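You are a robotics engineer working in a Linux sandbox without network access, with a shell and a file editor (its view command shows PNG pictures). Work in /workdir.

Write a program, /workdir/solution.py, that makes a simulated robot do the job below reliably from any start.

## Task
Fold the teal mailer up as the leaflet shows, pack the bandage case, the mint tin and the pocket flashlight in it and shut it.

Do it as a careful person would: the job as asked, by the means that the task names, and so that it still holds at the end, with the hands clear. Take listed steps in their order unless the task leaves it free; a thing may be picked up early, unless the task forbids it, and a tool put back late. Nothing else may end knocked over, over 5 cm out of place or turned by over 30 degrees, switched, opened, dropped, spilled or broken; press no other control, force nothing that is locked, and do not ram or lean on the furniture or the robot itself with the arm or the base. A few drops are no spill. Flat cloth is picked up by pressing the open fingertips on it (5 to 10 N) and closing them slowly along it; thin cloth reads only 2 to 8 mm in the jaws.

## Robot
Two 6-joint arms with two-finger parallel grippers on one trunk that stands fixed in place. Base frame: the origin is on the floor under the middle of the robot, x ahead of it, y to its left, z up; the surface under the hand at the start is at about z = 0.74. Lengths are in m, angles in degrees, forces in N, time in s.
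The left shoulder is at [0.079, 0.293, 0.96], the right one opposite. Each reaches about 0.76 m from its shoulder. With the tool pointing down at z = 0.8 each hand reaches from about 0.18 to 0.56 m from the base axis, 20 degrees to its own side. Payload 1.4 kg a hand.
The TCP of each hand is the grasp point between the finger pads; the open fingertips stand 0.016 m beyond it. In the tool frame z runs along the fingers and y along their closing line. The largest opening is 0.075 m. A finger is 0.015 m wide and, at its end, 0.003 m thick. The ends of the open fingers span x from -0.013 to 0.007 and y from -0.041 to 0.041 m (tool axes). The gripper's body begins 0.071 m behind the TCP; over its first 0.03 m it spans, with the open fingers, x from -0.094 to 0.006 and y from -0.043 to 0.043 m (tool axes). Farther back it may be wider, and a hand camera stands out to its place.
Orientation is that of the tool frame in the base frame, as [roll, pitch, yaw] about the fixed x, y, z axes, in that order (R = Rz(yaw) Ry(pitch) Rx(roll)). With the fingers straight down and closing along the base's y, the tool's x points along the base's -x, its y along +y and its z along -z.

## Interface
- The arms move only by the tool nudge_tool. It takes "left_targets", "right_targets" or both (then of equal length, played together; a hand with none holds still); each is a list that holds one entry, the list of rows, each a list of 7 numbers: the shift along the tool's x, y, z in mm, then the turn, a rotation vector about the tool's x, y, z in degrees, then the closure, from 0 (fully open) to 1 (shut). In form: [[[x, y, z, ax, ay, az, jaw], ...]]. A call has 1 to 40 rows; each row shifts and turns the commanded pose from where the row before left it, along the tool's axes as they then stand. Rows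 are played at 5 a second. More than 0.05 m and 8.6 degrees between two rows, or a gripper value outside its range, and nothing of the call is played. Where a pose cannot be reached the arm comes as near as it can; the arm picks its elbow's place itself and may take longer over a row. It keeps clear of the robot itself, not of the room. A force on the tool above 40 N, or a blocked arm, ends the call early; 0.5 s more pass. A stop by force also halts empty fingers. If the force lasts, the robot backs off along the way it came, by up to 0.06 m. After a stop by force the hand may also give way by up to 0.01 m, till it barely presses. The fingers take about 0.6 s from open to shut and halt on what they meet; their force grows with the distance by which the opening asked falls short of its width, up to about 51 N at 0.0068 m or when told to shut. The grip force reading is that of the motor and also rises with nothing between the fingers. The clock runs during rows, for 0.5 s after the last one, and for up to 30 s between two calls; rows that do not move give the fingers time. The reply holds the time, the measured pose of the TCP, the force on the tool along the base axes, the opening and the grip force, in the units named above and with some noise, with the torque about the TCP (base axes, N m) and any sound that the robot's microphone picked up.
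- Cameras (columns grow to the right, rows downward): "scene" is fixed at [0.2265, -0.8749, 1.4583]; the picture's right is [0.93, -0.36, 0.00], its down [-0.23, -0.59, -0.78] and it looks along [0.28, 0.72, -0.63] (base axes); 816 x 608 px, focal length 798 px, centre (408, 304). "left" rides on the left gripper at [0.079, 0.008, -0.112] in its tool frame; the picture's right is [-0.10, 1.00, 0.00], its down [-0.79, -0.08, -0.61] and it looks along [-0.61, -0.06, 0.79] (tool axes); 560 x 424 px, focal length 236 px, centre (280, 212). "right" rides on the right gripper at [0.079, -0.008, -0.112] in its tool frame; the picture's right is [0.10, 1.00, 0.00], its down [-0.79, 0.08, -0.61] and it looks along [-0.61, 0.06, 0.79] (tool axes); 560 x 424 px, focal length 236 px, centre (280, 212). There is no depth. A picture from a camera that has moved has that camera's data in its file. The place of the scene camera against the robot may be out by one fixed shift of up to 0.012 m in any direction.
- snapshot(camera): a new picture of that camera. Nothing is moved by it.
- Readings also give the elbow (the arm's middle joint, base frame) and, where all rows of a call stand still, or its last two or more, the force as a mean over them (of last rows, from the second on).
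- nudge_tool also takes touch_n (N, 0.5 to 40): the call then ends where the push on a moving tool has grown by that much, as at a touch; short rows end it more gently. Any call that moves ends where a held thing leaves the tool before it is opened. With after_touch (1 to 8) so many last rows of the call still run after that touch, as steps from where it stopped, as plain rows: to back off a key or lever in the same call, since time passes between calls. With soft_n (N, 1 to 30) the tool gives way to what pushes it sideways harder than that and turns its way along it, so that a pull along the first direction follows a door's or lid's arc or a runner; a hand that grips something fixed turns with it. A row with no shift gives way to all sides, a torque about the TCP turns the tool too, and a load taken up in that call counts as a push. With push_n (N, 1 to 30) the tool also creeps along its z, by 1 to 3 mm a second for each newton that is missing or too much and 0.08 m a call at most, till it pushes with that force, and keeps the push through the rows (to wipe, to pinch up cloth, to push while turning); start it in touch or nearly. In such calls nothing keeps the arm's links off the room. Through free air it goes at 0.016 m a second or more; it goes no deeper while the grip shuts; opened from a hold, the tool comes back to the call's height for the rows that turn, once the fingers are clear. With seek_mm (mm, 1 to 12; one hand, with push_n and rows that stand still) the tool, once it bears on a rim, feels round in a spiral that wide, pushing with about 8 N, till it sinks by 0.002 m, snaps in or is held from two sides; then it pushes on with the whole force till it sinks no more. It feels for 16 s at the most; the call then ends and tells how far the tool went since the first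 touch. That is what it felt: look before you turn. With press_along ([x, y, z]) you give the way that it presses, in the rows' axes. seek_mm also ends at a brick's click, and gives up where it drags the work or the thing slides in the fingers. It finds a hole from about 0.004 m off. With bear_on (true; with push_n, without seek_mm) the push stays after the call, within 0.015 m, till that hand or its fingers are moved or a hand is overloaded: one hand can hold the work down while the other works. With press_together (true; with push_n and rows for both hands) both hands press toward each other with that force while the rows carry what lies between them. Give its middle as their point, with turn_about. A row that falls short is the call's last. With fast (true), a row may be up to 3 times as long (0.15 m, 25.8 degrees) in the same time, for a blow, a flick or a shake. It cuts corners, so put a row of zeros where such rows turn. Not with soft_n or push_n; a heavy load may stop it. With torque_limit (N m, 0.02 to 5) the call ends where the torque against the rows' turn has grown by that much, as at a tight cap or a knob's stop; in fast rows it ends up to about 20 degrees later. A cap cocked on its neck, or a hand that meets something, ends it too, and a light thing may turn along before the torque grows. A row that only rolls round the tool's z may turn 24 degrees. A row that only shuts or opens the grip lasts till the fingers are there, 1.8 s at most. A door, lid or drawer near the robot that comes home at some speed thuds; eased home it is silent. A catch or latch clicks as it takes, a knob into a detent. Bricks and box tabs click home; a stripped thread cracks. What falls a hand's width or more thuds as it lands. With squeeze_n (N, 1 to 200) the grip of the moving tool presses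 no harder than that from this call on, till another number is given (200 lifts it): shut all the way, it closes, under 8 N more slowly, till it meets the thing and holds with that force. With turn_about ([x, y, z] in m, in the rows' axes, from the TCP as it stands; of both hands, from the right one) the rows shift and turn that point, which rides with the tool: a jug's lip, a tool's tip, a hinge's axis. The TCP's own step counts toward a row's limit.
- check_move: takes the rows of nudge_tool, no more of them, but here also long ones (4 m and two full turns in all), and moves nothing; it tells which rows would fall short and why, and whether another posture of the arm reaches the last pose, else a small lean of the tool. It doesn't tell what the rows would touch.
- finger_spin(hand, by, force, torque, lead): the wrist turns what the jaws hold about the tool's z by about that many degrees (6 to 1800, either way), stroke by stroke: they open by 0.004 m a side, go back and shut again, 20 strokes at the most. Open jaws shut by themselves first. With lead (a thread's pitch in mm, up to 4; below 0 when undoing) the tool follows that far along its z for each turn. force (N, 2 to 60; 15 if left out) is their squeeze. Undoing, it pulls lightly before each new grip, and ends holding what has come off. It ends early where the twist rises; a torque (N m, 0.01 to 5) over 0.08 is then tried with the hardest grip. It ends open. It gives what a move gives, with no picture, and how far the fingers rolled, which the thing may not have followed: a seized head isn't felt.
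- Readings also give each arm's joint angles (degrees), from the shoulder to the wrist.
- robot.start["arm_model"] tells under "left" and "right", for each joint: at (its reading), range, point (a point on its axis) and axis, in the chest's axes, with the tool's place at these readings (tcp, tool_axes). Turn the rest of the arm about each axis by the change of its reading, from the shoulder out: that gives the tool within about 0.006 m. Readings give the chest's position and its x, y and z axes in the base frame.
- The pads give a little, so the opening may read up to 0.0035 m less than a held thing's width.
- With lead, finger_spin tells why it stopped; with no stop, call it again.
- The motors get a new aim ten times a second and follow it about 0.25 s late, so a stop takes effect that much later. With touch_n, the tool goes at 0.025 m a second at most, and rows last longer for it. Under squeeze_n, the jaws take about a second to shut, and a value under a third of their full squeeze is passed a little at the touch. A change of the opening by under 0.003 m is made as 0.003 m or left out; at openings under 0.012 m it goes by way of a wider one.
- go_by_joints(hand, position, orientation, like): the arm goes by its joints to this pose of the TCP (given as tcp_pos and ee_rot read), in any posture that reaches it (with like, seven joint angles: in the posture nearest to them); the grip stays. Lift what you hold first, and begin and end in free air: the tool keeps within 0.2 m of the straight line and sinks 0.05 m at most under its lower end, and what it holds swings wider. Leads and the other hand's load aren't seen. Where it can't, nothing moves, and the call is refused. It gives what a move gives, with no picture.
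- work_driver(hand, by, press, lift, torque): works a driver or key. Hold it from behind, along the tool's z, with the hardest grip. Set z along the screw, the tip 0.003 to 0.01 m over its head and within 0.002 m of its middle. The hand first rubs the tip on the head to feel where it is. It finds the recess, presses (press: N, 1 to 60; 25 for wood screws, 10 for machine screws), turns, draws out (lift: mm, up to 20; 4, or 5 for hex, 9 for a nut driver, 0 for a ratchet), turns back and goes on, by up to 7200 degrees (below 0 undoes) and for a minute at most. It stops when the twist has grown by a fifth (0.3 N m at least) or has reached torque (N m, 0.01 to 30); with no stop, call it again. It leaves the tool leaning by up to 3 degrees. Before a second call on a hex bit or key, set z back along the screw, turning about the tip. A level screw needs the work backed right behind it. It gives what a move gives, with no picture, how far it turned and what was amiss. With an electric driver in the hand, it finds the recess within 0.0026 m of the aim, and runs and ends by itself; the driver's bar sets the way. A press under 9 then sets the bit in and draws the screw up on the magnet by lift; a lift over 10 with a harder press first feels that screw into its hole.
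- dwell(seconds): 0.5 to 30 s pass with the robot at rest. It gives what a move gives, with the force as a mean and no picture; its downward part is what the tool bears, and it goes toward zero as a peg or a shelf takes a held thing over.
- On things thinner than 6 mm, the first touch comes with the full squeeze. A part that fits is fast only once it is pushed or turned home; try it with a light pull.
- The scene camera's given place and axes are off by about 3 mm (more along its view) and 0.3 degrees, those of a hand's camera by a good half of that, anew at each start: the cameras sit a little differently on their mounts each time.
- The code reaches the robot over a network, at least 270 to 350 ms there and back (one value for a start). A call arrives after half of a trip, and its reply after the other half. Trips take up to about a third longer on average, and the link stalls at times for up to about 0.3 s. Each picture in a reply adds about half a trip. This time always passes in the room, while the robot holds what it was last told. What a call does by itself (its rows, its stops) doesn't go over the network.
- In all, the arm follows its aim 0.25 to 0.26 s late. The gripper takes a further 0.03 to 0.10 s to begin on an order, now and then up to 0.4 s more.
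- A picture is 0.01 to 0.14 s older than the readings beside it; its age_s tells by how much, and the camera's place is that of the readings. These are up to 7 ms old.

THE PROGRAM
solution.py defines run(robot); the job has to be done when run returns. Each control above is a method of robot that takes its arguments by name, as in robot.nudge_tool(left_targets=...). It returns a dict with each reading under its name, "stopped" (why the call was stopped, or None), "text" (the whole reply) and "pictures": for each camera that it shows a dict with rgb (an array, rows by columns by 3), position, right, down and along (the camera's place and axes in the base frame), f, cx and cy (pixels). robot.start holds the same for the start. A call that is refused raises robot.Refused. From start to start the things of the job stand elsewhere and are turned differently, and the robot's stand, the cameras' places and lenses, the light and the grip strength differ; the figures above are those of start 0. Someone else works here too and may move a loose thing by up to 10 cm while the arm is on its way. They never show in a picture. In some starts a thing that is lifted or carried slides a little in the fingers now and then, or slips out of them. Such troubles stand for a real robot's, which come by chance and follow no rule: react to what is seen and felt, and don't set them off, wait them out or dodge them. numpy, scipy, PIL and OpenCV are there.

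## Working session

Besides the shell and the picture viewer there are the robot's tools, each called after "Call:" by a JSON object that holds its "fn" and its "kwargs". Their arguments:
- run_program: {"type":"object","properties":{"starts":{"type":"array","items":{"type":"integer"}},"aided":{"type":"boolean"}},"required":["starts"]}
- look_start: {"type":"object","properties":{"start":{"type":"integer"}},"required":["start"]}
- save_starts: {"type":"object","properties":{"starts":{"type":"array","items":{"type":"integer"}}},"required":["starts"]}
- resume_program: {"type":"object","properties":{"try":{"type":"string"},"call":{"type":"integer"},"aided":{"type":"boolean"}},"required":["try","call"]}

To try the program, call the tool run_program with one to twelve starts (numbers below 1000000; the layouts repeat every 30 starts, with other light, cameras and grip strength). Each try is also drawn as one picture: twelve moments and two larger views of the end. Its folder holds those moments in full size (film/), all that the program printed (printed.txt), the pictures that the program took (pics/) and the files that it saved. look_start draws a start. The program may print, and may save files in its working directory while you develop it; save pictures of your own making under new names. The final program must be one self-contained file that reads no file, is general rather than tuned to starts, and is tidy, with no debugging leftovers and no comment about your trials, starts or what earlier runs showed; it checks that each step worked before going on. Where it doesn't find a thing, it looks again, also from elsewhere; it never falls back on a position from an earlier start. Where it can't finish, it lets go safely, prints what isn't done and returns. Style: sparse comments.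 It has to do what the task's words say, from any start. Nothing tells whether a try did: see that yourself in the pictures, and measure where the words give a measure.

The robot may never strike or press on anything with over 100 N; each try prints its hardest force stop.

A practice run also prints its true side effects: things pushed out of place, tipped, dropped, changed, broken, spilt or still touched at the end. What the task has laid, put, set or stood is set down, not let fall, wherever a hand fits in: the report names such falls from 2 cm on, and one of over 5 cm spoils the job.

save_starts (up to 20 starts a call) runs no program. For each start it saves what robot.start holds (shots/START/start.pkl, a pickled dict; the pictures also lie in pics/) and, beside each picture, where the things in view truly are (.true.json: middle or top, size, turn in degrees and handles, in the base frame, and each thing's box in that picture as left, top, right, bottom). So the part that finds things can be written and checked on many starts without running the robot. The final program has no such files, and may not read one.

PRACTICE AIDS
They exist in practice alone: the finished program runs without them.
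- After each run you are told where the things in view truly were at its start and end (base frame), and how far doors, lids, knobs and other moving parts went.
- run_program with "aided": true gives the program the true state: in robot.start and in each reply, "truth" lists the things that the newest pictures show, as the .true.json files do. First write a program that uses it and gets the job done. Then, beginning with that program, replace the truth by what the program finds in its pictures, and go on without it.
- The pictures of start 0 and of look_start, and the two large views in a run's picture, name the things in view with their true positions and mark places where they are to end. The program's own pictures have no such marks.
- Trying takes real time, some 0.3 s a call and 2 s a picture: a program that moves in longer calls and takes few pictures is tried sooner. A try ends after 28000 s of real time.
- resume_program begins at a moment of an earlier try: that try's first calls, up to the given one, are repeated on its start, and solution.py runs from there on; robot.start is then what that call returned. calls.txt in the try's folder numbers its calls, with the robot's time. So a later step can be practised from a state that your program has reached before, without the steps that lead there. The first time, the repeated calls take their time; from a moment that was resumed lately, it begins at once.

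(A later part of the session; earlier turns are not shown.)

Call:
{"fn": "resume_program", "kwargs": {"try": "087_start33", "call": 62, "aided": true}}

```text
start 33: the program ran to its end; ended at 163 s after 28 calls; force stops 0; side effects: none; picture: runs/096_start33/film.png
truly, at the start (base frame, m): teal mailer middle [0.431, -0.043, 0.741], turned -103.0 degrees; bandage case middle [0.736, 0.201, 0.748], turned 137.0 degrees; teal mailer inside top [0.435, -0.043, 0.743], turned -103.0 degrees; mint tin middle [0.416, 0.267, 0.748], turned 153.0 degrees; pocket flashlight middle [0.615, -0.283, 0.748], turned -153.0 degrees; teal mailer left front ear middle [0.367, 0.104, 0.741], turned to -0.0 degrees (shut 90.0, open 0.0); teal mailer left inner wall middle [0.481, 0.168, 0.741], turned to 0.0 degrees (shut 90.0, open 0.0); teal mailer left wall top middle [0.472, 0.131, 0.741], turned to 0.0 degrees (shut 90.0, open 0.0); teal mailer right front ear middle [0.309, -0.145, 0.741], turned to -0.0 degrees (shut 90.0, open 0.0); teal mailer left outer wall middle [0.463, 0.093, 0.741], turned to 0.0 degrees (shut 90.0, open 0.0); teal mailer right outer wall middle [0.4, -0.178, 0.741], turned to 0.0 degrees (shut 90.0, open 0.0); teal mailer right wall top middle [0.391, -0.216, 0.741], turned to 0.0 degrees (shut 90.0, open 0.0); teal mailer right inner wall middle [0.382, -0.253, 0.741], turned to 0.0 degrees (shut 90.0, open 0.0); teal mailer front wall middle [0.337, -0.02, 0.741], turned to 0.0 degrees (shut 90.0, open 0.0); teal mailer left back ear middle [0.554, 0.06, 0.741], turned to 0.0 degrees (shut 90.0, open 0.0); teal mailer right back ear middle [0.495, -0.189, 0.741], turned to 0.0 degrees (shut 90.0, open 0.0)
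truly, at the end (base frame, m): teal mailer middle [0.448, 0.003, 0.741], turned -91.0 degrees; bandage case middle [0.579, 0.232, 0.748], turned 137.0 degrees; teal mailer inside top [0.452, 0.003, 0.743], turned -91.0 degrees; mint tin middle [0.466, 0.328, 0.748], turned -175.0 degrees; pocket flashlight middle [0.615, -0.283, 0.748], turned -153.0 degrees; teal mailer right front ear middle [0.366, -0.118, 0.775], turned to -38.5 degrees (shut 90.0, open 0.0); teal mailer left front ear middle [0.368, 0.125, 0.775], turned to -38.5 degrees (shut 90.0, open 0.0); teal mailer right inner wall middle [0.445, -0.213, 0.742], turned to -0.0 degrees (shut 90.0, open 0.0); teal mailer left inner wall middle [0.45, 0.219, 0.742], turned to -0.0 degrees (shut 90.0, open 0.0); teal mailer right wall top middle [0.446, -0.175, 0.742], turned to 0.1 degrees (shut 90.0, open 0.0); teal mailer left wall top middle [0.45, 0.181, 0.742], turned to 0.1 degrees (shut 90.0, open 0.0); teal mailer right outer wall middle [0.446, -0.136, 0.741], turned to -0.0 degrees (shut 90.0, open 0.0); teal mailer left outer wall middle [0.449, 0.142, 0.741], turned to -0.0 degrees (shut 90.0, open 0.0); teal mailer front wall middle [0.384, 0.004, 0.777], turned to 87.0 degrees (shut 90.0, open 0.0); teal mailer right back ear middle [0.542, -0.126, 0.742], turned to 0.0 degrees (shut 90.0, open 0.0); teal mailer left back ear middle [0.545, 0.13, 0.742], turned to 0.0 degrees (shut 90.0, open 0.0)
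truly, parts that move: teal mailer left front ear turns from 90 (shut) to 0 (open) degrees: -0 at the start, -76.2 to -0 on the way, -38.5 at the end; teal mailer left inner wall turns from 90 (shut) to 0 (open) degrees: 0 at the start, 0 to 0 on the way, -0 at the end; teal mailer left wall top turns from 90 (shut) to 0 (open) degrees: 0 at the start, 0 to 0.1 on the way, 0.1 at the end; teal mailer right front ear turns from 90 (shut) to 0 (open) degrees: -0 at the start, -76.2 to -0 on the way, -38.5 at the end; teal mailer left outer wall turns from 90 (shut) to 0 (open) degrees: 0 at the start, 0 to 0 on the way, -0 at the end; teal mailer right outer wall turns from 90 (shut) to 0 (open) degrees: 0 at the start, 0 to 0 on the way, -0 at the end; teal mailer right wall top turns from 90 (shut) to 0 (open) degrees: 0 at the start, 0 to 0.1 on the way, 0.1 at the end; teal mailer right inner wall turns from 90 (shut) to 0 (open) degrees: 0 at the start, 0 to 0 on the way, -0 at the end
```

```bash
cd /workdir && tmp/lg '/glance|pinch |swung/d' | cut -c1-200 | head -90
```

```text
== fold the front wall 62 cpu0
CK 62 fold the front 100s
  pry 0.4 56.1 (-1,-105,-1) | T+9,+2,-0
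  pry 0.52 62.0 (-1,-95,-0) | T+9,+2,-0
  pried 27 56.8 (0,-1,1) | T+9,+2,-0 FW=26
look 77 pry 0.0% (438,1,-91) front=6 | T+10,+2,-0 FW=6
CK 77 pried 130s
  under (53,61) (5,-3,0) | T+10,+2,-0 FW=62
  flat (47,162) | T+10,+2,-0 FW=161 LFE=-76 RFE=-76
look 90 achieve 0.0% (438,1,-90) front=88 lfe=-37 rfe=-38 | T+10,+2,-1 FW=87 LFE=-38 RFE=-38
CK 90 END 161s
| T+10,+2,-1
```

```bash
cd /workdir && wc -l src/*.py && cat tmp/rs
```

```text
  101 src/a_geo.py
  126 src/b_vis.py
  178 src/c_bot.py
  281 src/d_fold.py
   49 src/dbg.py
  115 src/e_items.py
  119 src/f_job.py
  969 total
#!/bin/bash
# [PRE='python stmts on s'] rs run call first [last]  -> solution.py that resumes; rs alone -> whole run
cd /workdir; python3 tmp/build.py
if [ -z "$1" ]; then a="Dev(robot)";b="${2:+None,'$2'}"; else d=$(ls -d /workdir/runs/$1*|tail -1); a="Dev(robot,'$d/ck_$(printf %03d $2).pkl')";b="'$3'${4:+,'$4'}"; fi
printf "import sys; sys.path.insert(0,'/workdir/dev')\nfrom sol import *\ndef run(robot):\n    s=$a\n    ${PRE:-pass}\n    s.go($b)\n" > solution.py
```

```bash
cd /workdir && cat src/d_fold.py
```

```text
CLOSING_POSE=V(405,20,-90);WING_POSE={'left':V(422,10,-86),'right':V(418,0,-102)}
def lean(forward=0,inward=0):
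    """Direction of the fingers, tipped toward the lid and toward the box's middle."""
    return unit([-np.tan(np.radians(inward)),np.tan(np.radians(forward)),-1])
def turned(a): return V(-sind(a),cosd(a),0)
def swung(a): return V(-sind(a),cosd(a))
HINGE=V(61.5,72.3)
def lid_corner(a): return HINGE+119.4*swung(a)
def on_tuck(lid,tuck,off=0): return lid_corner(lid)+44*swung(lid+tuck)+(CARD/2+off)*swung(lid+tuck-90)
class Flap:
    """A flat panel as one finger raises it, in the plane square to its crease."""
    def __init__(s,bot,h,name,crease,outward,length,plate,skew,stiffness):
        s.bot,s.h,s.name,s.length,s.plate,s.skew,s.stiffness=bot,h,name,length,plate,V(*skew),stiffness
        s.crease,s.outward=V(*crease,0),V(*outward,0)
    def at(s,r,z,F=(0,0),tilt=.22,jaw=0,swing=0):
        return s.bot.at(s.h,s.crease+s.outward*r+UP*z,s.skew-UP-s.outward*tilt,turned(s.plate+swing),jaw,s.outward,s.outward*F[0]+UP*F[1])
    def finger(s):
        d=s.bot.tip_in_box(s.h)*V(SIDE[s.h],1,1)-s.crease;d=V(d@s.outward,d[2]);return norm(d),heading(d)
class Folder(Bot):
    """The folds. Each is written for the right hand, in the box's frame."""
    def park(s,*hands):
        ways={}
        for h in hands or HANDS:
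            rest=Goal((330,s.box()[1]-230*SIDE[h],TABLE+180),Rz(20*SIDE[h])@DOWN,1);now=s.goal(h).slack()
            ways[h]=[now.but(UP*max(0,TABLE+130-now.p[2])),rest.but(jaw=now.jaw),rest]
        s.move(ways,step=45)
        for h in ways:
            if norm(s.lag(h))>12: s.log('ADRIFT',h,s.lag(h));s.resync(h,1)
    def back_off(s,h):
        """Take the load off, let go and back away along the fingers."""
        now=Goal(*s.true(h),s.goal(h).jaw);free=now.but(jaw=max(0,1-(s.opening(h)+40)/75));s.held.pop(h,None)
        s.move({h:[now,free,free,free,free]+[free.but(70*unit(2*UP-now.R[:,2]))]*bool(now.p[2]<TABLE+200)},step=15,squeeze_n=40)
    def hold(s,h,x,y,force,plate=20,forward=5,inward=25):
        def over(z,F=0): return s.at(h,(x,y,CARD+z),lean(forward,inward),turned(plate),F=-F*UP)
        s.held[h]=over(0,force);s.move({h:[over(88),over(10),over(0),s.held[h]]})
    def release(s,h,up=90):
        now=s.goal(h).slack();s.held.pop(h,None);return [now,now.but(UP*up)]
    def work(s,h,way,**options):
        """One hand works while the other, pressing the card down, takes up half of its sideways push."""
        if OTHER[h] not in s.held: return s.move({h:way},**options)
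        held=s.held[OTHER[h]];working,holding=[],[]
        for goal in way:
            F=goal.F*V(1,1,0);line=unit((held.tip()-goal.tip())*V(1,1,0))
            if F@line>.75*norm(F)>0: F=F+.7*(line*(F@F)/(F@line)-F)
            working.append(goal.but(F=F+goal.F*UP));holding.append(held.but(F=held.F*UP-F/2))
        s.move({h:working,OTHER[h]:holding},**options)
    def follow(s,h,way,gain=.15,tolerance=7,**options):
        """Along a way on which the card resists, making up for the lag as it shows."""
        extra=np.zeros(3)
        for i in range(0,len(way),2):
            part=way[i:i+2]
            for _ in range(3):
                s.work(h,[goal.but(F=goal.F+extra) for goal in part],hold=1,**options);lag=s.lag(h);part=part[-1:]
                s.log('  follow',s.tip_in_box(h),lag@Rz(s.box()[2]),s.opening(h),s.ang())
                extra=extra*.8+gain*lag;extra*=min(1,4/(norm(extra)+1e-9))
                if norm(lag)<tolerance: break
            if norm(lag)>22: raise Trouble('the card is stuck')
    def lift(s,flap,top=65,thrust=(6,6,4.5,2.7,2.7,2.7),rock=0):
        """Press a finger pad against the panel's edge and take it up by friction."""
        h,L,P=flap.h,flap.length,flap.at;push=thrust[0]
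        def on_edge(a): return P(*(ray(a)*(L-2)-V(0,1)),ray(a+90)*(flap.stiffness+.5)*min(a/12,1)-ray(a)*np.interp(a,(0,15,30,50,65,80),thrust),.22-rock*max(0,a-10)/70)
        for _ in range(3):
            s.move({h:[P(L+8,80),P(L+8,12)]},step=45);s.glance(h);s.move({h:[P(L+7,5)]});s.settle(h,2.5)
            s.work(h,[P(L+7,0),P(L+7,0,(0,-5)),P(L+7,0,(0,-5)),P(L,0,(-push,-5))],step=4,hold=2);r,a=flap.finger();s.log('  push',V(r-L,a),s.ang())
            if r>L-14:
                s.work(h,[P(L,0,(-push,-2))]+[on_edge(a) for a in(0,2,4,6,9,12,16,21,27,34,42,50,58,top)],step=50,hold=1);r,a=flap.finger();s.log('  lift',V(r-L,a),s.ang())
            clear=ray(max(a,0)*.45)*L+V(10,12);s.work(h,[s.goal(h).slack(),P(*clear),P(clear[0],85)]);s.doubt('box',(3,3,1.5));s.doubt(flap.name,6,max(0,.5*(a-12)))
            s.glance(h,flap.name)
            if s.angle(flap.name)>11: return
        raise Trouble(f'the {flap.name} could not be lifted')
    def sweep(s,flap,rest,flat,press,swing=0):
        """Reach under a raised panel and lay it over flat, so that it springs back to upright."""
        h,L,P,k=flap.h,flap.length,flap.at,flap.stiffness;r=L-19;angles=[a for a in(80,94,108,126,144,162) if a<flat-10];rest=min(rest,55);depth=min(19,L*sind(rest)-3)
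        def under(u,load=1):
            a=rest+(66-rest)*u;F=ray(a+90)*1.15*min(1,.3+4*u)-ray(a)*(1.25-u)
            return P(*(ray(a)*(L-3)-ray(66)*(depth+(16-depth)*u*u)),F*k*load,.45,.45)
        def over(a,f=1): return P(*(ray(a)*r+V(0,(a-90)/45*CARD)),ray(a+90)*f*k*(1.1+a/250),.45-max(0,a-90)/300,.45,swing*np.clip((a-90)/45,0,1))
        def outside(z,gap=8): return P(L*cosd(rest)+gap,z,tilt=.45,jaw=.45)
        s.move({h:[outside(110,20),outside(L*sind(rest)+8,12)]},step=45);s.glance(h);s.move({h:[outside(max(4,L*sind(rest)-17))]})
        s.work(h,[under(0,0),under(0)]+[under(u) for u in np.arange(1,11)/10],step=15,hold=1);s.log('  under',V(*flap.finger()),s.lag(h),s.ang())
        down=over(flat).but(F=unit(over(flat).F)*press).but((over(flat).tip()-P(0,0).tip())*press/200)
        s.work(h,[over(a) for a in angles]+[down],step=15,hold=3);s.log('  flat',V(*flap.finger()),s.ang())
        s.work(h,[over(a,(a-90)/120) for a in(162,144,126,108)]+[P(0,r,tilt=.45,jaw=.45),P(20,L+25,tilt=.45,jaw=.45)],step=25);s.doubt('box',(3,3,1.5))
    def pry(s):
        """One fingertip holds the base down; the other, in the notch, squeezes the front wall's edge and turns it up."""
        def P(wall,tilt,gap,F=0,share=1,out=(0,0),jaw=None):
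            edge=V(-61.5,CARD/2)+V(-cosd(wall),sind(wall))*61.8-V(sind(wall),cosd(wall))*CARD/2+out
            goal=s.at(h,(0,*edge),(0,-sind(wall+tilt),-cosd(wall+tilt)),(-1,0,0),1-gap/75,(0,-1,0))
            return Goal(goal.p,goal.R,jaw or goal.jaw,-F*UP,goal.point*V(1,2*share-1,1))
        def near(*out,F=0): return P(0,-6,75,F,out=out)
        h='left' if s.box()[1]>15 else 'right';top=max([21]+[a for a in range(24,43,3) if s.margin(h,P(a,-2,60))>2])
        s.move({h:[near(-4,90),near(-4,14)]},step=45);s.glance(h);s.move({h:[near(-6,7)]});s.settle(h,1.5,3)
        s.move({h:[near(-6,1),near(-4,0,F=3),near(-2,0,F=8)]},step=4,hold=1)
        def rocked(u,gap): return P(0,8*u-6,gap,8+8*min(1,2*u),max(0,1-u))
        for u in np.arange(.4,1.3,.12):
            s.move({h:[rocked(0,s.opening(h))]*2+[rocked(0,68)]*3+[rocked(u,68)]*3+[rocked(u,54)]},hold=4,squeeze_n=9);gap=s.opening(h)+1;s.log('  pry',u,gap,s.tip_in_box(h),s.ang())
            if gap>58: break
        else: raise Trouble('missed the edge of the front wall')
        s.move({h:[P(a,-2,gap,16,-.25,jaw=.5) for a in np.linspace(max(2,8*u-3),top,12)]},hold=1);s.log('  pried',top,s.opening(h),s.lag(h),s.ang())
        if s.opening(h)<42: raise Trouble('the front wall slipped')
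        free=P(top,-2,gap,4,0).but(jaw=0);s.move({h:[free,free,free.slack(),free.slack().but(UP*30),P(10,0,75,out=(0,70))]},squeeze_n=50)
        s.doubt('front',2,.58*(top-12));s.doubt('box',(6,3,1.5));s.park(h);s.look(*CAMERAS,creases=['front'])
    def fold_front(s):
        if s.angle('front')<6: s.pry()
        s.check('pried');s.hold('left',5,37,17,plate=55,inward=36,forward=-8)
        s.sweep(Flap(s,'right','front',(42,-61.5),(0,-1),70.5,90,(-.3,0,0),3.5),s.angle('front'),165,25,25);s.move({'left':s.release('left')});s.doubt('front',5,90)
        for h in HANDS: s.doubt(h+' front ear',8,-40)
    def fold_back_ear(s,h):
        flap=Flap(s,h,h+' back ear',(99.8,92),(1,0),58.2,0,(0,.15,0),1.2);s.hold(OTHER[h],45,35,15)
        if s.angle(h+' back ear')<12: s.lift(flap)
        s.sweep(flap,s.angle(h+' back ear'),180,6);s.move({OTHER[h]:s.release(OTHER[h])});s.doubt(h+' back ear',5,92)
    def fold_front_ear(s,h):
        """Pinch the standing ear and roll the wrist until it lies against the front wall."""
        ear=h+' front ear';s.hold(OTHER[h],45,10,12,inward=28)
        def P(b,v=50,jaw=1,wall=None):
            a=wall or min(s.angle('front'),88 if b>0 else 99);up,inward=V(0,-cosd(a),sind(a)),V(0,sind(a),cosd(a))
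            def along(b): return V(cosd(b),0,0)+inward*sind(b)
            return s.at(h,V(99.8,-61.5,CARD/2)+up*v+along(b)*37,-up,along(max(b,10)),jaw)
        s.move({h:[P(s.angle(ear),130,.2),P(s.angle(ear),90,.2)]},step=45);s.glance(h,ear);b=s.angle(ear);first=max(b,8)
        s.move({h:[P(b,85,.2),P(b,52,.2),P((b+first-8)/2,50,.6),P(first,50,.7),P(first)]},hold=2,squeeze_n=200);s.log('  pinched',s.opening(h),s.ang())
        s.move({h:[P(b) for b in np.arange(176,first,-8)[::-1]]},turn=8.2,hold=1);s.log('  swept',s.opening(h),s.ang())
        s.move({h:[P(b) for b in range(160,95,-8)]+[P(95,wall=93),P(95,wall=93),P(95,wall=89),P(93,50,.7,89),P(92,110,.7,89)]},turn=8.2)
        s.move({OTHER[h]:s.release(OTHER[h])});s.doubt(ear,5,90);s.doubt('front',3);s.doubt('box',(3,3,1.5))
    def curl_side(s,h):
        """Lift the side strip by its end, with a thrust that bends the last crease and spares the top one."""
        s.hold(OTHER[h],10,5,15);s.lift(Flap(s,h,h+' inner',(177,5),(1,0),74,0,(0,.2,0),1.9),71,(7,10,11,9,6,4.5),.4)
        s.move({OTHER[h]:s.release(OTHER[h])});s.doubt(h+' top',1.5);s.doubt(h+' outer',3)
    def on_ear(s,h,wall,lag,ear,jaw=1,out=0,F=(0,0,0)):
        """The fingers on both faces of a back ear, with the tool's tilt lag degrees behind the back wall's."""
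        v=V(0,cosd(wall),sind(wall));u=V(cosd(ear),0,0)+V(0,-sind(wall),cosd(wall))*sind(ear);d=u*cosd(lag)+v*sind(lag)
        return s.at(h,V(99.8,61.5,CARD/2)+v*np.interp(lag,(0,50),(34,37))+u*np.interp(lag,(0,50),(27,35))+d*out,-d,v,jaw,F=F)
    def take_ear(s,h,lag):
        def P(jaw,out=0,lag=lag): return s.on_ear(h,s.angle('back'),lag,s.angle(h+' back ear'),jaw,out)
        near=P(.42,38,lag-4).but(UP*24);s.move({h:[near.but(UP*50),near]},step=40);s.glance(h)
        s.move({h:[P(.42,35),P(.42)]});s.settle(h);s.move({h:[P(1)]},hold=3,squeeze_n=200);s.log('  pinch',s.lag(h),s.opening(h),s.ang())
        if not 1<s.opening(h)<4.5: raise Trouble('missed the ear')
    def leave_ear(s,h):
        now=s.goal(h).slack();s.held.pop(h,None)
        s.move({h:[now,now.but(jaw=.55),now.but(jaw=.55),now.but(UP*12-20*now.R[:,2],.55),now.but(UP*45-30*now.R[:,2],.55)]});s.doubt(h+' back ear',2)
    def swing_back(s,h,lag,top,ear):
        walls,ears=np.linspace(s.angle('back'),top,7),np.interp(range(7),(0,3),(s.angle(h+' back ear'),ear))
        s.move({h:[s.on_ear(h,wall,lag,e,F=-3*UP) for wall,e in zip(walls,ears)]},hold=1,turn=5,carrying=True);s.log('  swung',s.lag(h),s.ang())
        s.x[AT['box'][:2]]-=s.lag(h)[:2];s.doubt('box',(3,3,2));s.doubt('back',3,top);s.doubt(h+' back ear',3,ear)
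    def slide(s,target,grips):
        """Slide the box to a pose by what the hands hold; grips gives their goals at the box's present pose."""
        start,shift,ways=s.box(),-s.off(target),[]
        for u in np.linspace(0,1,5): s.x[AT['box']]=start+shift*u;ways.append(grips())
        s.move({h:[goals[h] for goals in ways] for h in ways[0]},step=20,turn=4,hold=1);s.doubt('box',(5,5,3))
    def raise_back(s):
        """The hands take turns at the back ears; the left one ends holding the wall upright."""
        if s.angle('back')<38: s.take_ear('left',-7);s.swing_back('left',-7,50,76);s.take_ear('right',45);s.leave_ear('left')
        else: s.take_ear('right',45)
        s.swing_back('right',45,92,s.angle('right back ear'));s.take_ear('left',50)
        s.slide(CLOSING_POSE,lambda:{h:s.on_ear(h,s.angle('back'),lag,s.angle(h+' back ear'),F=-2*UP) for h,lag in zip(HANDS,(50,45))});s.leave_ear('right')
        s.hold_back(85)
    def turn_ear_in(s,h):
        """Let go of the ear and nudge it inward: one that stands out over the side strip would keep that down."""
        loose=s.goal(h).but(jaw=.8);s.move({h:[loose,loose,loose.slack()]+[s.on_ear(h,89,50,ear,.8) for ear in(112,112,94)]});s.log('  ear',s.lag(h),s.ang())
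        s.leave_ear(h);s.doubt(h+' back ear',2,94)
    def hold_back(s,wall):
        s.held['left']=s.on_ear('left',wall,50,s.angle('left back ear'),F=-9*UP);s.move({'left':[s.held['left']]},hold=1);s.doubt('back',2,wall+1)
    def roll_way(s,h):
        """One finger raises the side strip and leads its end over the ears and down inside; the other backs the wall."""
        a0,bend0=s.angle(h+' outer'),s.angle(h+' top')+s.angle(h+' inner')
        def P(p,tilt,gap,F=(0,0)): return s.at(h,(p[0],18,p[1]),(-sind(tilt)*cosd(40),sind(40),-cosd(tilt)*cosd(40)),(0,1,0),1-gap/75,(-1,0,0),(F[0],0,F[1]))
        def between(p,q,F): return P(p,-heading(q-p),norm(q-p),F)
        def face(a,bend,r): return V(103.2,CARD/2)+76*ray(a)+r*ray(a+bend)-3*ray(a+bend+90)
        bent=max(60,bend0+5);edge,low=face(a0,bend0,74),face(a0,bent,23);rise=[]
        come=[P((200,150),20,10),P(edge+(25,60),35,8),P(edge+(22,10),45,8),P((max(edge[0],low[0])+10,low[1]),45,8)]
        for u in np.linspace(0,1,9):
            a,bend=a0+(90-a0)*u,bent+(66-bent)*u;p,F=face(a,bend,23+29*u*u),ray(a+bend+75)*2
            rise.append(P(p,45,8+55*min(1,1.4*u),F) if u<1 else between(p,V(105,60),F))
        inside=((178,52,57,4),(195,51,48,6),(210,49,40,7),(225,47,33,8),(240,46,29,8),(255,45,26,7))
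        return come,rise,[between(V(99,73+3*(a<200))+ray(a)*r-ray(a+90)*3,V(104.5,z),(-3,-F)) for a,r,z,F in inside]
    def roll_side(s,h):
        s.move({h:[s.goal(h).but(UP*50)]+s.roll_way(h)[0][:2]},step=40);s.glance(h);come,rise,inside=s.roll_way(h)
        s.move({h:come[2:]},step=20)
        s.follow(h,rise,step=12,tolerance=12)
        s.follow(h,inside,step=12,squeeze_n=6);s.log('  in',s.lag(h),s.opening(h),s.ang())
    def seat(s,h):
        """Pinch the rolled wall and press it down with the palm until both tabs click."""
        def P(z,gap,F=0): return s.at(h,(100,-36,z),lean(40),(0,1,0),1-gap/75,F=-F*UP,depth=-71)
        s.clicks=0;s.move({h:[P(92,0)]},hold=3,squeeze_n=9)
        for F in(14,19,24):
            s.move({h:[P(79,0,F)]},hold=3);s.log('  pinched',F,s.tip_in_box(h),s.opening(h),s.force(h),s.ang())
            if s.opening(h)<10: break
        if not 6<s.opening(h)<12: raise Trouble('the side is not rolled in')
        for gap in(9.5,9.9,9.1,10.4,0,9.5,0):
            s.move({h:[P(79,14,8)]},hold=2,squeeze_n=25);s.move({h:[P(79,gap,8)]},hold=2);s.log('  gap',gap,s.opening(h),s.ang())
            s.move({h:[P(79,gap,24)]},hold=2);s.log('  press',s.opening(h),s.force(h),s.ang());s.move({h:[P(79,14,26)]},hold=4);s.log('  open',s.tip_in_box(h),s.opening(h),s.force(h),s.ang())
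            if s.clicks>=2: break
        if s.clicks<2: raise Trouble('the tabs did not click')
        s.held[h]=P(76,0,10);s.move({h:[s.held[h]]},squeeze_n=25);s.doubt('front',1.5,87)
        for crease in('outer','top','inner','front ear','back ear'): s.doubt(f'{h} {crease}',1,90)
    def leave_wall(s,h):
        now=s.goal(h).slack();s.held.pop(h,None);free=now.but(jaw=.55)
        return [now,now,free,free,free.but(Rz(s.box()[2])@V(0,-.15,1)*(TABLE+125-free.p[2]))]
    def close_side(s,h):
        for _ in range(3):
            try:
                s.roll_side(h)
                if h=='right': s.hold_back(90)
                s.check('rolled');return s.seat(h)
            except Trouble as trouble: s.log('TROUBLE',str(trouble)[:50],s.ang());s.back_off(h)
            if h=='right': s.hold_back(85)
            for crease,rest in(('outer',42),('top',8),('inner',68)): s.doubt(f'{h} {crease}',10,rest)
            s.park(h);s.glance(h,h+' outer',h+' inner')
        raise Trouble(f'the {h} side would not close')
    def close_sides(s):
        s.raise_back();s.check('raised');s.close_side('right');s.turn_ear_in('left');s.check('right');s.close_side('left')
        s.move({h:[s.goal(h).but(jaw=.55)]*2+[goal.but(jaw=.55) for goal in s.leave_wall(h)[2:]] for h in HANDS})
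        s.doubt('back',1,89.5);s.doubt('front',1,89.5);s.doubt('box',(4,4,2))
    def on_wall(s,h,jaw=1,up=0,F=(0,0,0)): return s.at(h,(100,-27,56+up),lean(42),(0,1,0),jaw,F=F)
    def take_wall(s,h):
        s.move({h:[s.on_wall(h,.5,110),s.on_wall(h,.5,60)]},step=45);s.glance(h)
        s.move({h:[s.on_wall(h,.5,35),s.on_wall(h,.5)]});s.settle(h,2.5);s.move({h:[s.on_wall(h)]},hold=2,squeeze_n=40);s.log('  wall',s.opening(h),s.lag(h),s.ang())
        if not 5<s.opening(h)<16: raise Trouble('missed the side wall')
    def carry(s,h,target):
        """Slide the box by the wall that the hand holds."""
        start=s.box();shift=-s.off(target);pull=V(*shift[:2],0)@Rz(start[2]);pull*=V(SIDE[h],1,1)*2/(norm(pull)+5);way=[]
        for u in np.linspace(0,1,5): s.x[AT['box']]=start+shift*u;way.append(s.on_wall(h,F=pull*(u<1)))
        s.move({h:way},step=20,turn=4,hold=1);s.doubt('box',(6,6,3));s.look('scene',h)
        s.held[h]=s.on_wall(h,F=-10*UP);s.move({h:[s.held[h]]})
    def lid_angle(s): return s.angle('lid')+s.angle('back')-90
    def wing_way(s,h):
        """A level hand pushes the wing round and pinches it flat against the lid."""
        Y=61.5-53*sind(s.lid_angle())
        def P(x,y,gap,F=(0,0),z=125): return s.at(h,(x,y,z),(-cosd(20),0,-sind(20)),UP,1-gap/75,(0,-1,0),(*F,0))
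        def behind(b):
            normal,load,ahead=ray(90-b),min(1,b/15),max(0,cosd(b));p=V(92.2,Y-9*load*ahead)+45*ray(-b)+normal*(1.3+3*ahead)
            return P(*p,np.interp(b,(0,60),(12,55)) if b<110 else Y+np.interp(b,(110,140),(8,1.3))-p[1],-normal*V(3,3*(b<100))*load)
        come=[P(180,Y+22,12,z=180),P(155,Y+22,12),P(137,Y+16,12),behind(0)]
        leave=[behind(150),behind(135),P(72,Y-45,56),P(150,Y-45,56),P(175,Y-45,56,z=190)]
        return come,[behind(b) for b in range(15,166,15)]+[P(48,Y-3.7,0)],leave
    def fold_wing(s,h):
        g=OTHER[h];s.take_wall(g);s.carry(g,WING_POSE[h])
        s.move({h:[s.goal(h).but(UP*30),s.wing_way(h)[0][0]]},step=45);s.glance(h);come,push,leave=s.wing_way(h)
        s.move({h:come[1:]});s.follow(h,push[:8],step=15)
        s.work(h,push[8:],hold=3,step=15,squeeze_n=30);s.log('  flat',s.opening(h),s.ang());s.work(h,leave);s.doubt(h+' wing',4,92);s.doubt('lid',4)
        s.park(h);s.move({g:s.leave_wall(g)})
    def crease_tuck(s,h):
        """Pinch the tuck and swing it forward; then the upper finger pushes it on, toward the lid's crease."""
        def P(lid,tuck,jaw=1,out=0,tilt=None,load=0,finger=None):
            along=swung(lid+tuck if tilt is None else tilt);tip=lid_corner(lid)+44*swung(lid+tuck)+out*along
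            return s.at(h,(35,*tip),(0,*-along),(-1,0,0),jaw,finger,V(0,1.2,-4.4)*load)
        def near(out): return P(s.lid_angle(),s.angle('tuck'),.3,out,max(30,s.lid_angle()+s.angle('tuck')))
        s.move({h:[s.goal(h).but(UP*40),near(50).but(Rz(s.box()[2])@V(130*SIDE[h],-60,0)),near(50)]},step=45);s.glance(h,'lid','tuck')
        s.move({h:[near(25),near(0)]});s.settle(h,2.5)
        lid,tuck=s.lid_angle(),s.angle('tuck');bend=max(0,30-lid-tuck);start=V(lid+.2*bend,tuck+.8*bend)
        s.move({h:[P(*start,.75),P(*start)]},hold=3,squeeze_n=200);s.log('  pinch',s.opening(h),s.ang())
        if not 1<s.opening(h)<4.5: raise Trouble('missed the tuck')
        s.move({h:[P(*a,load=min(.7,i/4)) for i,a in enumerate(np.linspace(start,(4,82),7))]},hold=1,turn=6);s.log('  swung',s.lag(h),s.opening(h),s.ang())
        def push(tuck,load=1,jaw=.45,out=0): return P(4,tuck,jaw,out,84,load,UP)
        s.move({h:[push(82,.9,.85),push(84,1,.7),push(90)]},hold=1);s.log('  open',s.lag(h),s.ang())
        s.follow(h,[push(tuck) for tuck in(97,104,110,116)],step=12)
        s.move({h:[push(105,.6),push(80,.2),push(50,0),push(50,0,out=50)]},step=15);s.doubt('tuck',6,58);s.doubt('lid',5,0);s.doubt('box',(4,4,2))
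    def on_lid(s,h,p,tilt,gap,F=(0,0),finger=-1): return s.at(h,(10,*p),lean(tilt),(-1,0,0),1-gap/75,(0,finger,0),(0,*F))
    def take_lid(s,h):
        """One finger bends the tuck under and brings the lid forward; the other closes lightly on the lid."""
        def P(lid,tuck,gap=75,load=0,off=0):
            p=on_tuck(lid,tuck,off);F=np.linalg.solve([(-z,y) for y,z in(p-lid_corner(lid),p-HINGE)],(200,170))
            return s.on_lid(h,p,np.interp(p[1],(150,205),(14,30)),gap,F*load)
        def above(off): return P(s.lid_angle(),s.angle('tuck'),off=off)
        s.move({h:[above(45).but(Rz(s.box()[2])@V(150*SIDE[h],-40,0)),above(45)]},step=45);s.glance(h,'lid','tuck')
        lid,tuck=s.lid_angle(),s.angle('tuck');s.move({h:[above(45),above(8)]})
        s.follow(h,[P(lid+(26-lid)*u*u,tuck+(112-tuck)*u,np.interp(u,(.7,1),(75,54)),u**.7) for u in np.arange(1,7)/6],step=12,tolerance=5)
        s.move({h:[P(26,112,44,.6).but(jaw=1)]},hold=5,squeeze_n=4);s.log('  lid',s.tip_in_box(h),s.opening(h),s.ang());s.doubt('tuck',5,60)
        if not 28<s.opening(h)<53: raise Trouble('missed the lid')
    def shut_lid(s,h):
        """Swing the lid down, let the tuck out against the inside of the front wall, and press the lid home."""
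        s.take_lid(h);far=on_tuck(26,112)+(s.opening(h)+44)/2*ray(14)-HINGE
        def P(lid,tilt,gap,F,up=0): return s.on_lid(h,HINGE+norm(far)*ray(heading(far)+lid-26)+V(0,up),tilt,gap,F,1)
        for lid in(36,46,54,59,63,67,71):
            s.move({h:[P(lid,lid-12,s.opening(h),(.5,-2.5)).but(jaw=1)]},turn=5,carrying=True);s.log('  down',s.lag(h),s.opening(h),s.ang())
            if heading(s.tip_in_box(h)[1:]-HINGE)-heading(far)+26>65.5: break
        gap=s.opening(h);s.move({h:[P(67,tilt,gap+more,(0,-3)) for tilt,more in((44,4),(32,8),(16,14))]},turn=5,squeeze_n=20);s.log('  out',s.tip_in_box(h),s.lag(h),s.opening(h),s.ang())
        s.move({h:[P(lid,14,75,(0,-F)) for lid,F in((70,4),(80,6),(90,8),(90,12))]},step=6,hold=4);s.log('  home',s.tip_in_box(h),s.force(h),s.ang())
        s.move({h:[P(90,14,75,(0,0),up) for up in(0,80)]});s.doubt('lid',2,90);s.doubt('tuck',1,90);s.doubt('box',(5,5,3))
    def glance(s,h,*creases):
        before=s.box();s.look('scene',h,creases=creases)
        if s.held and norm((s.box()-before)*V(1,1,2))>30: raise Trouble('the box has moved')
```

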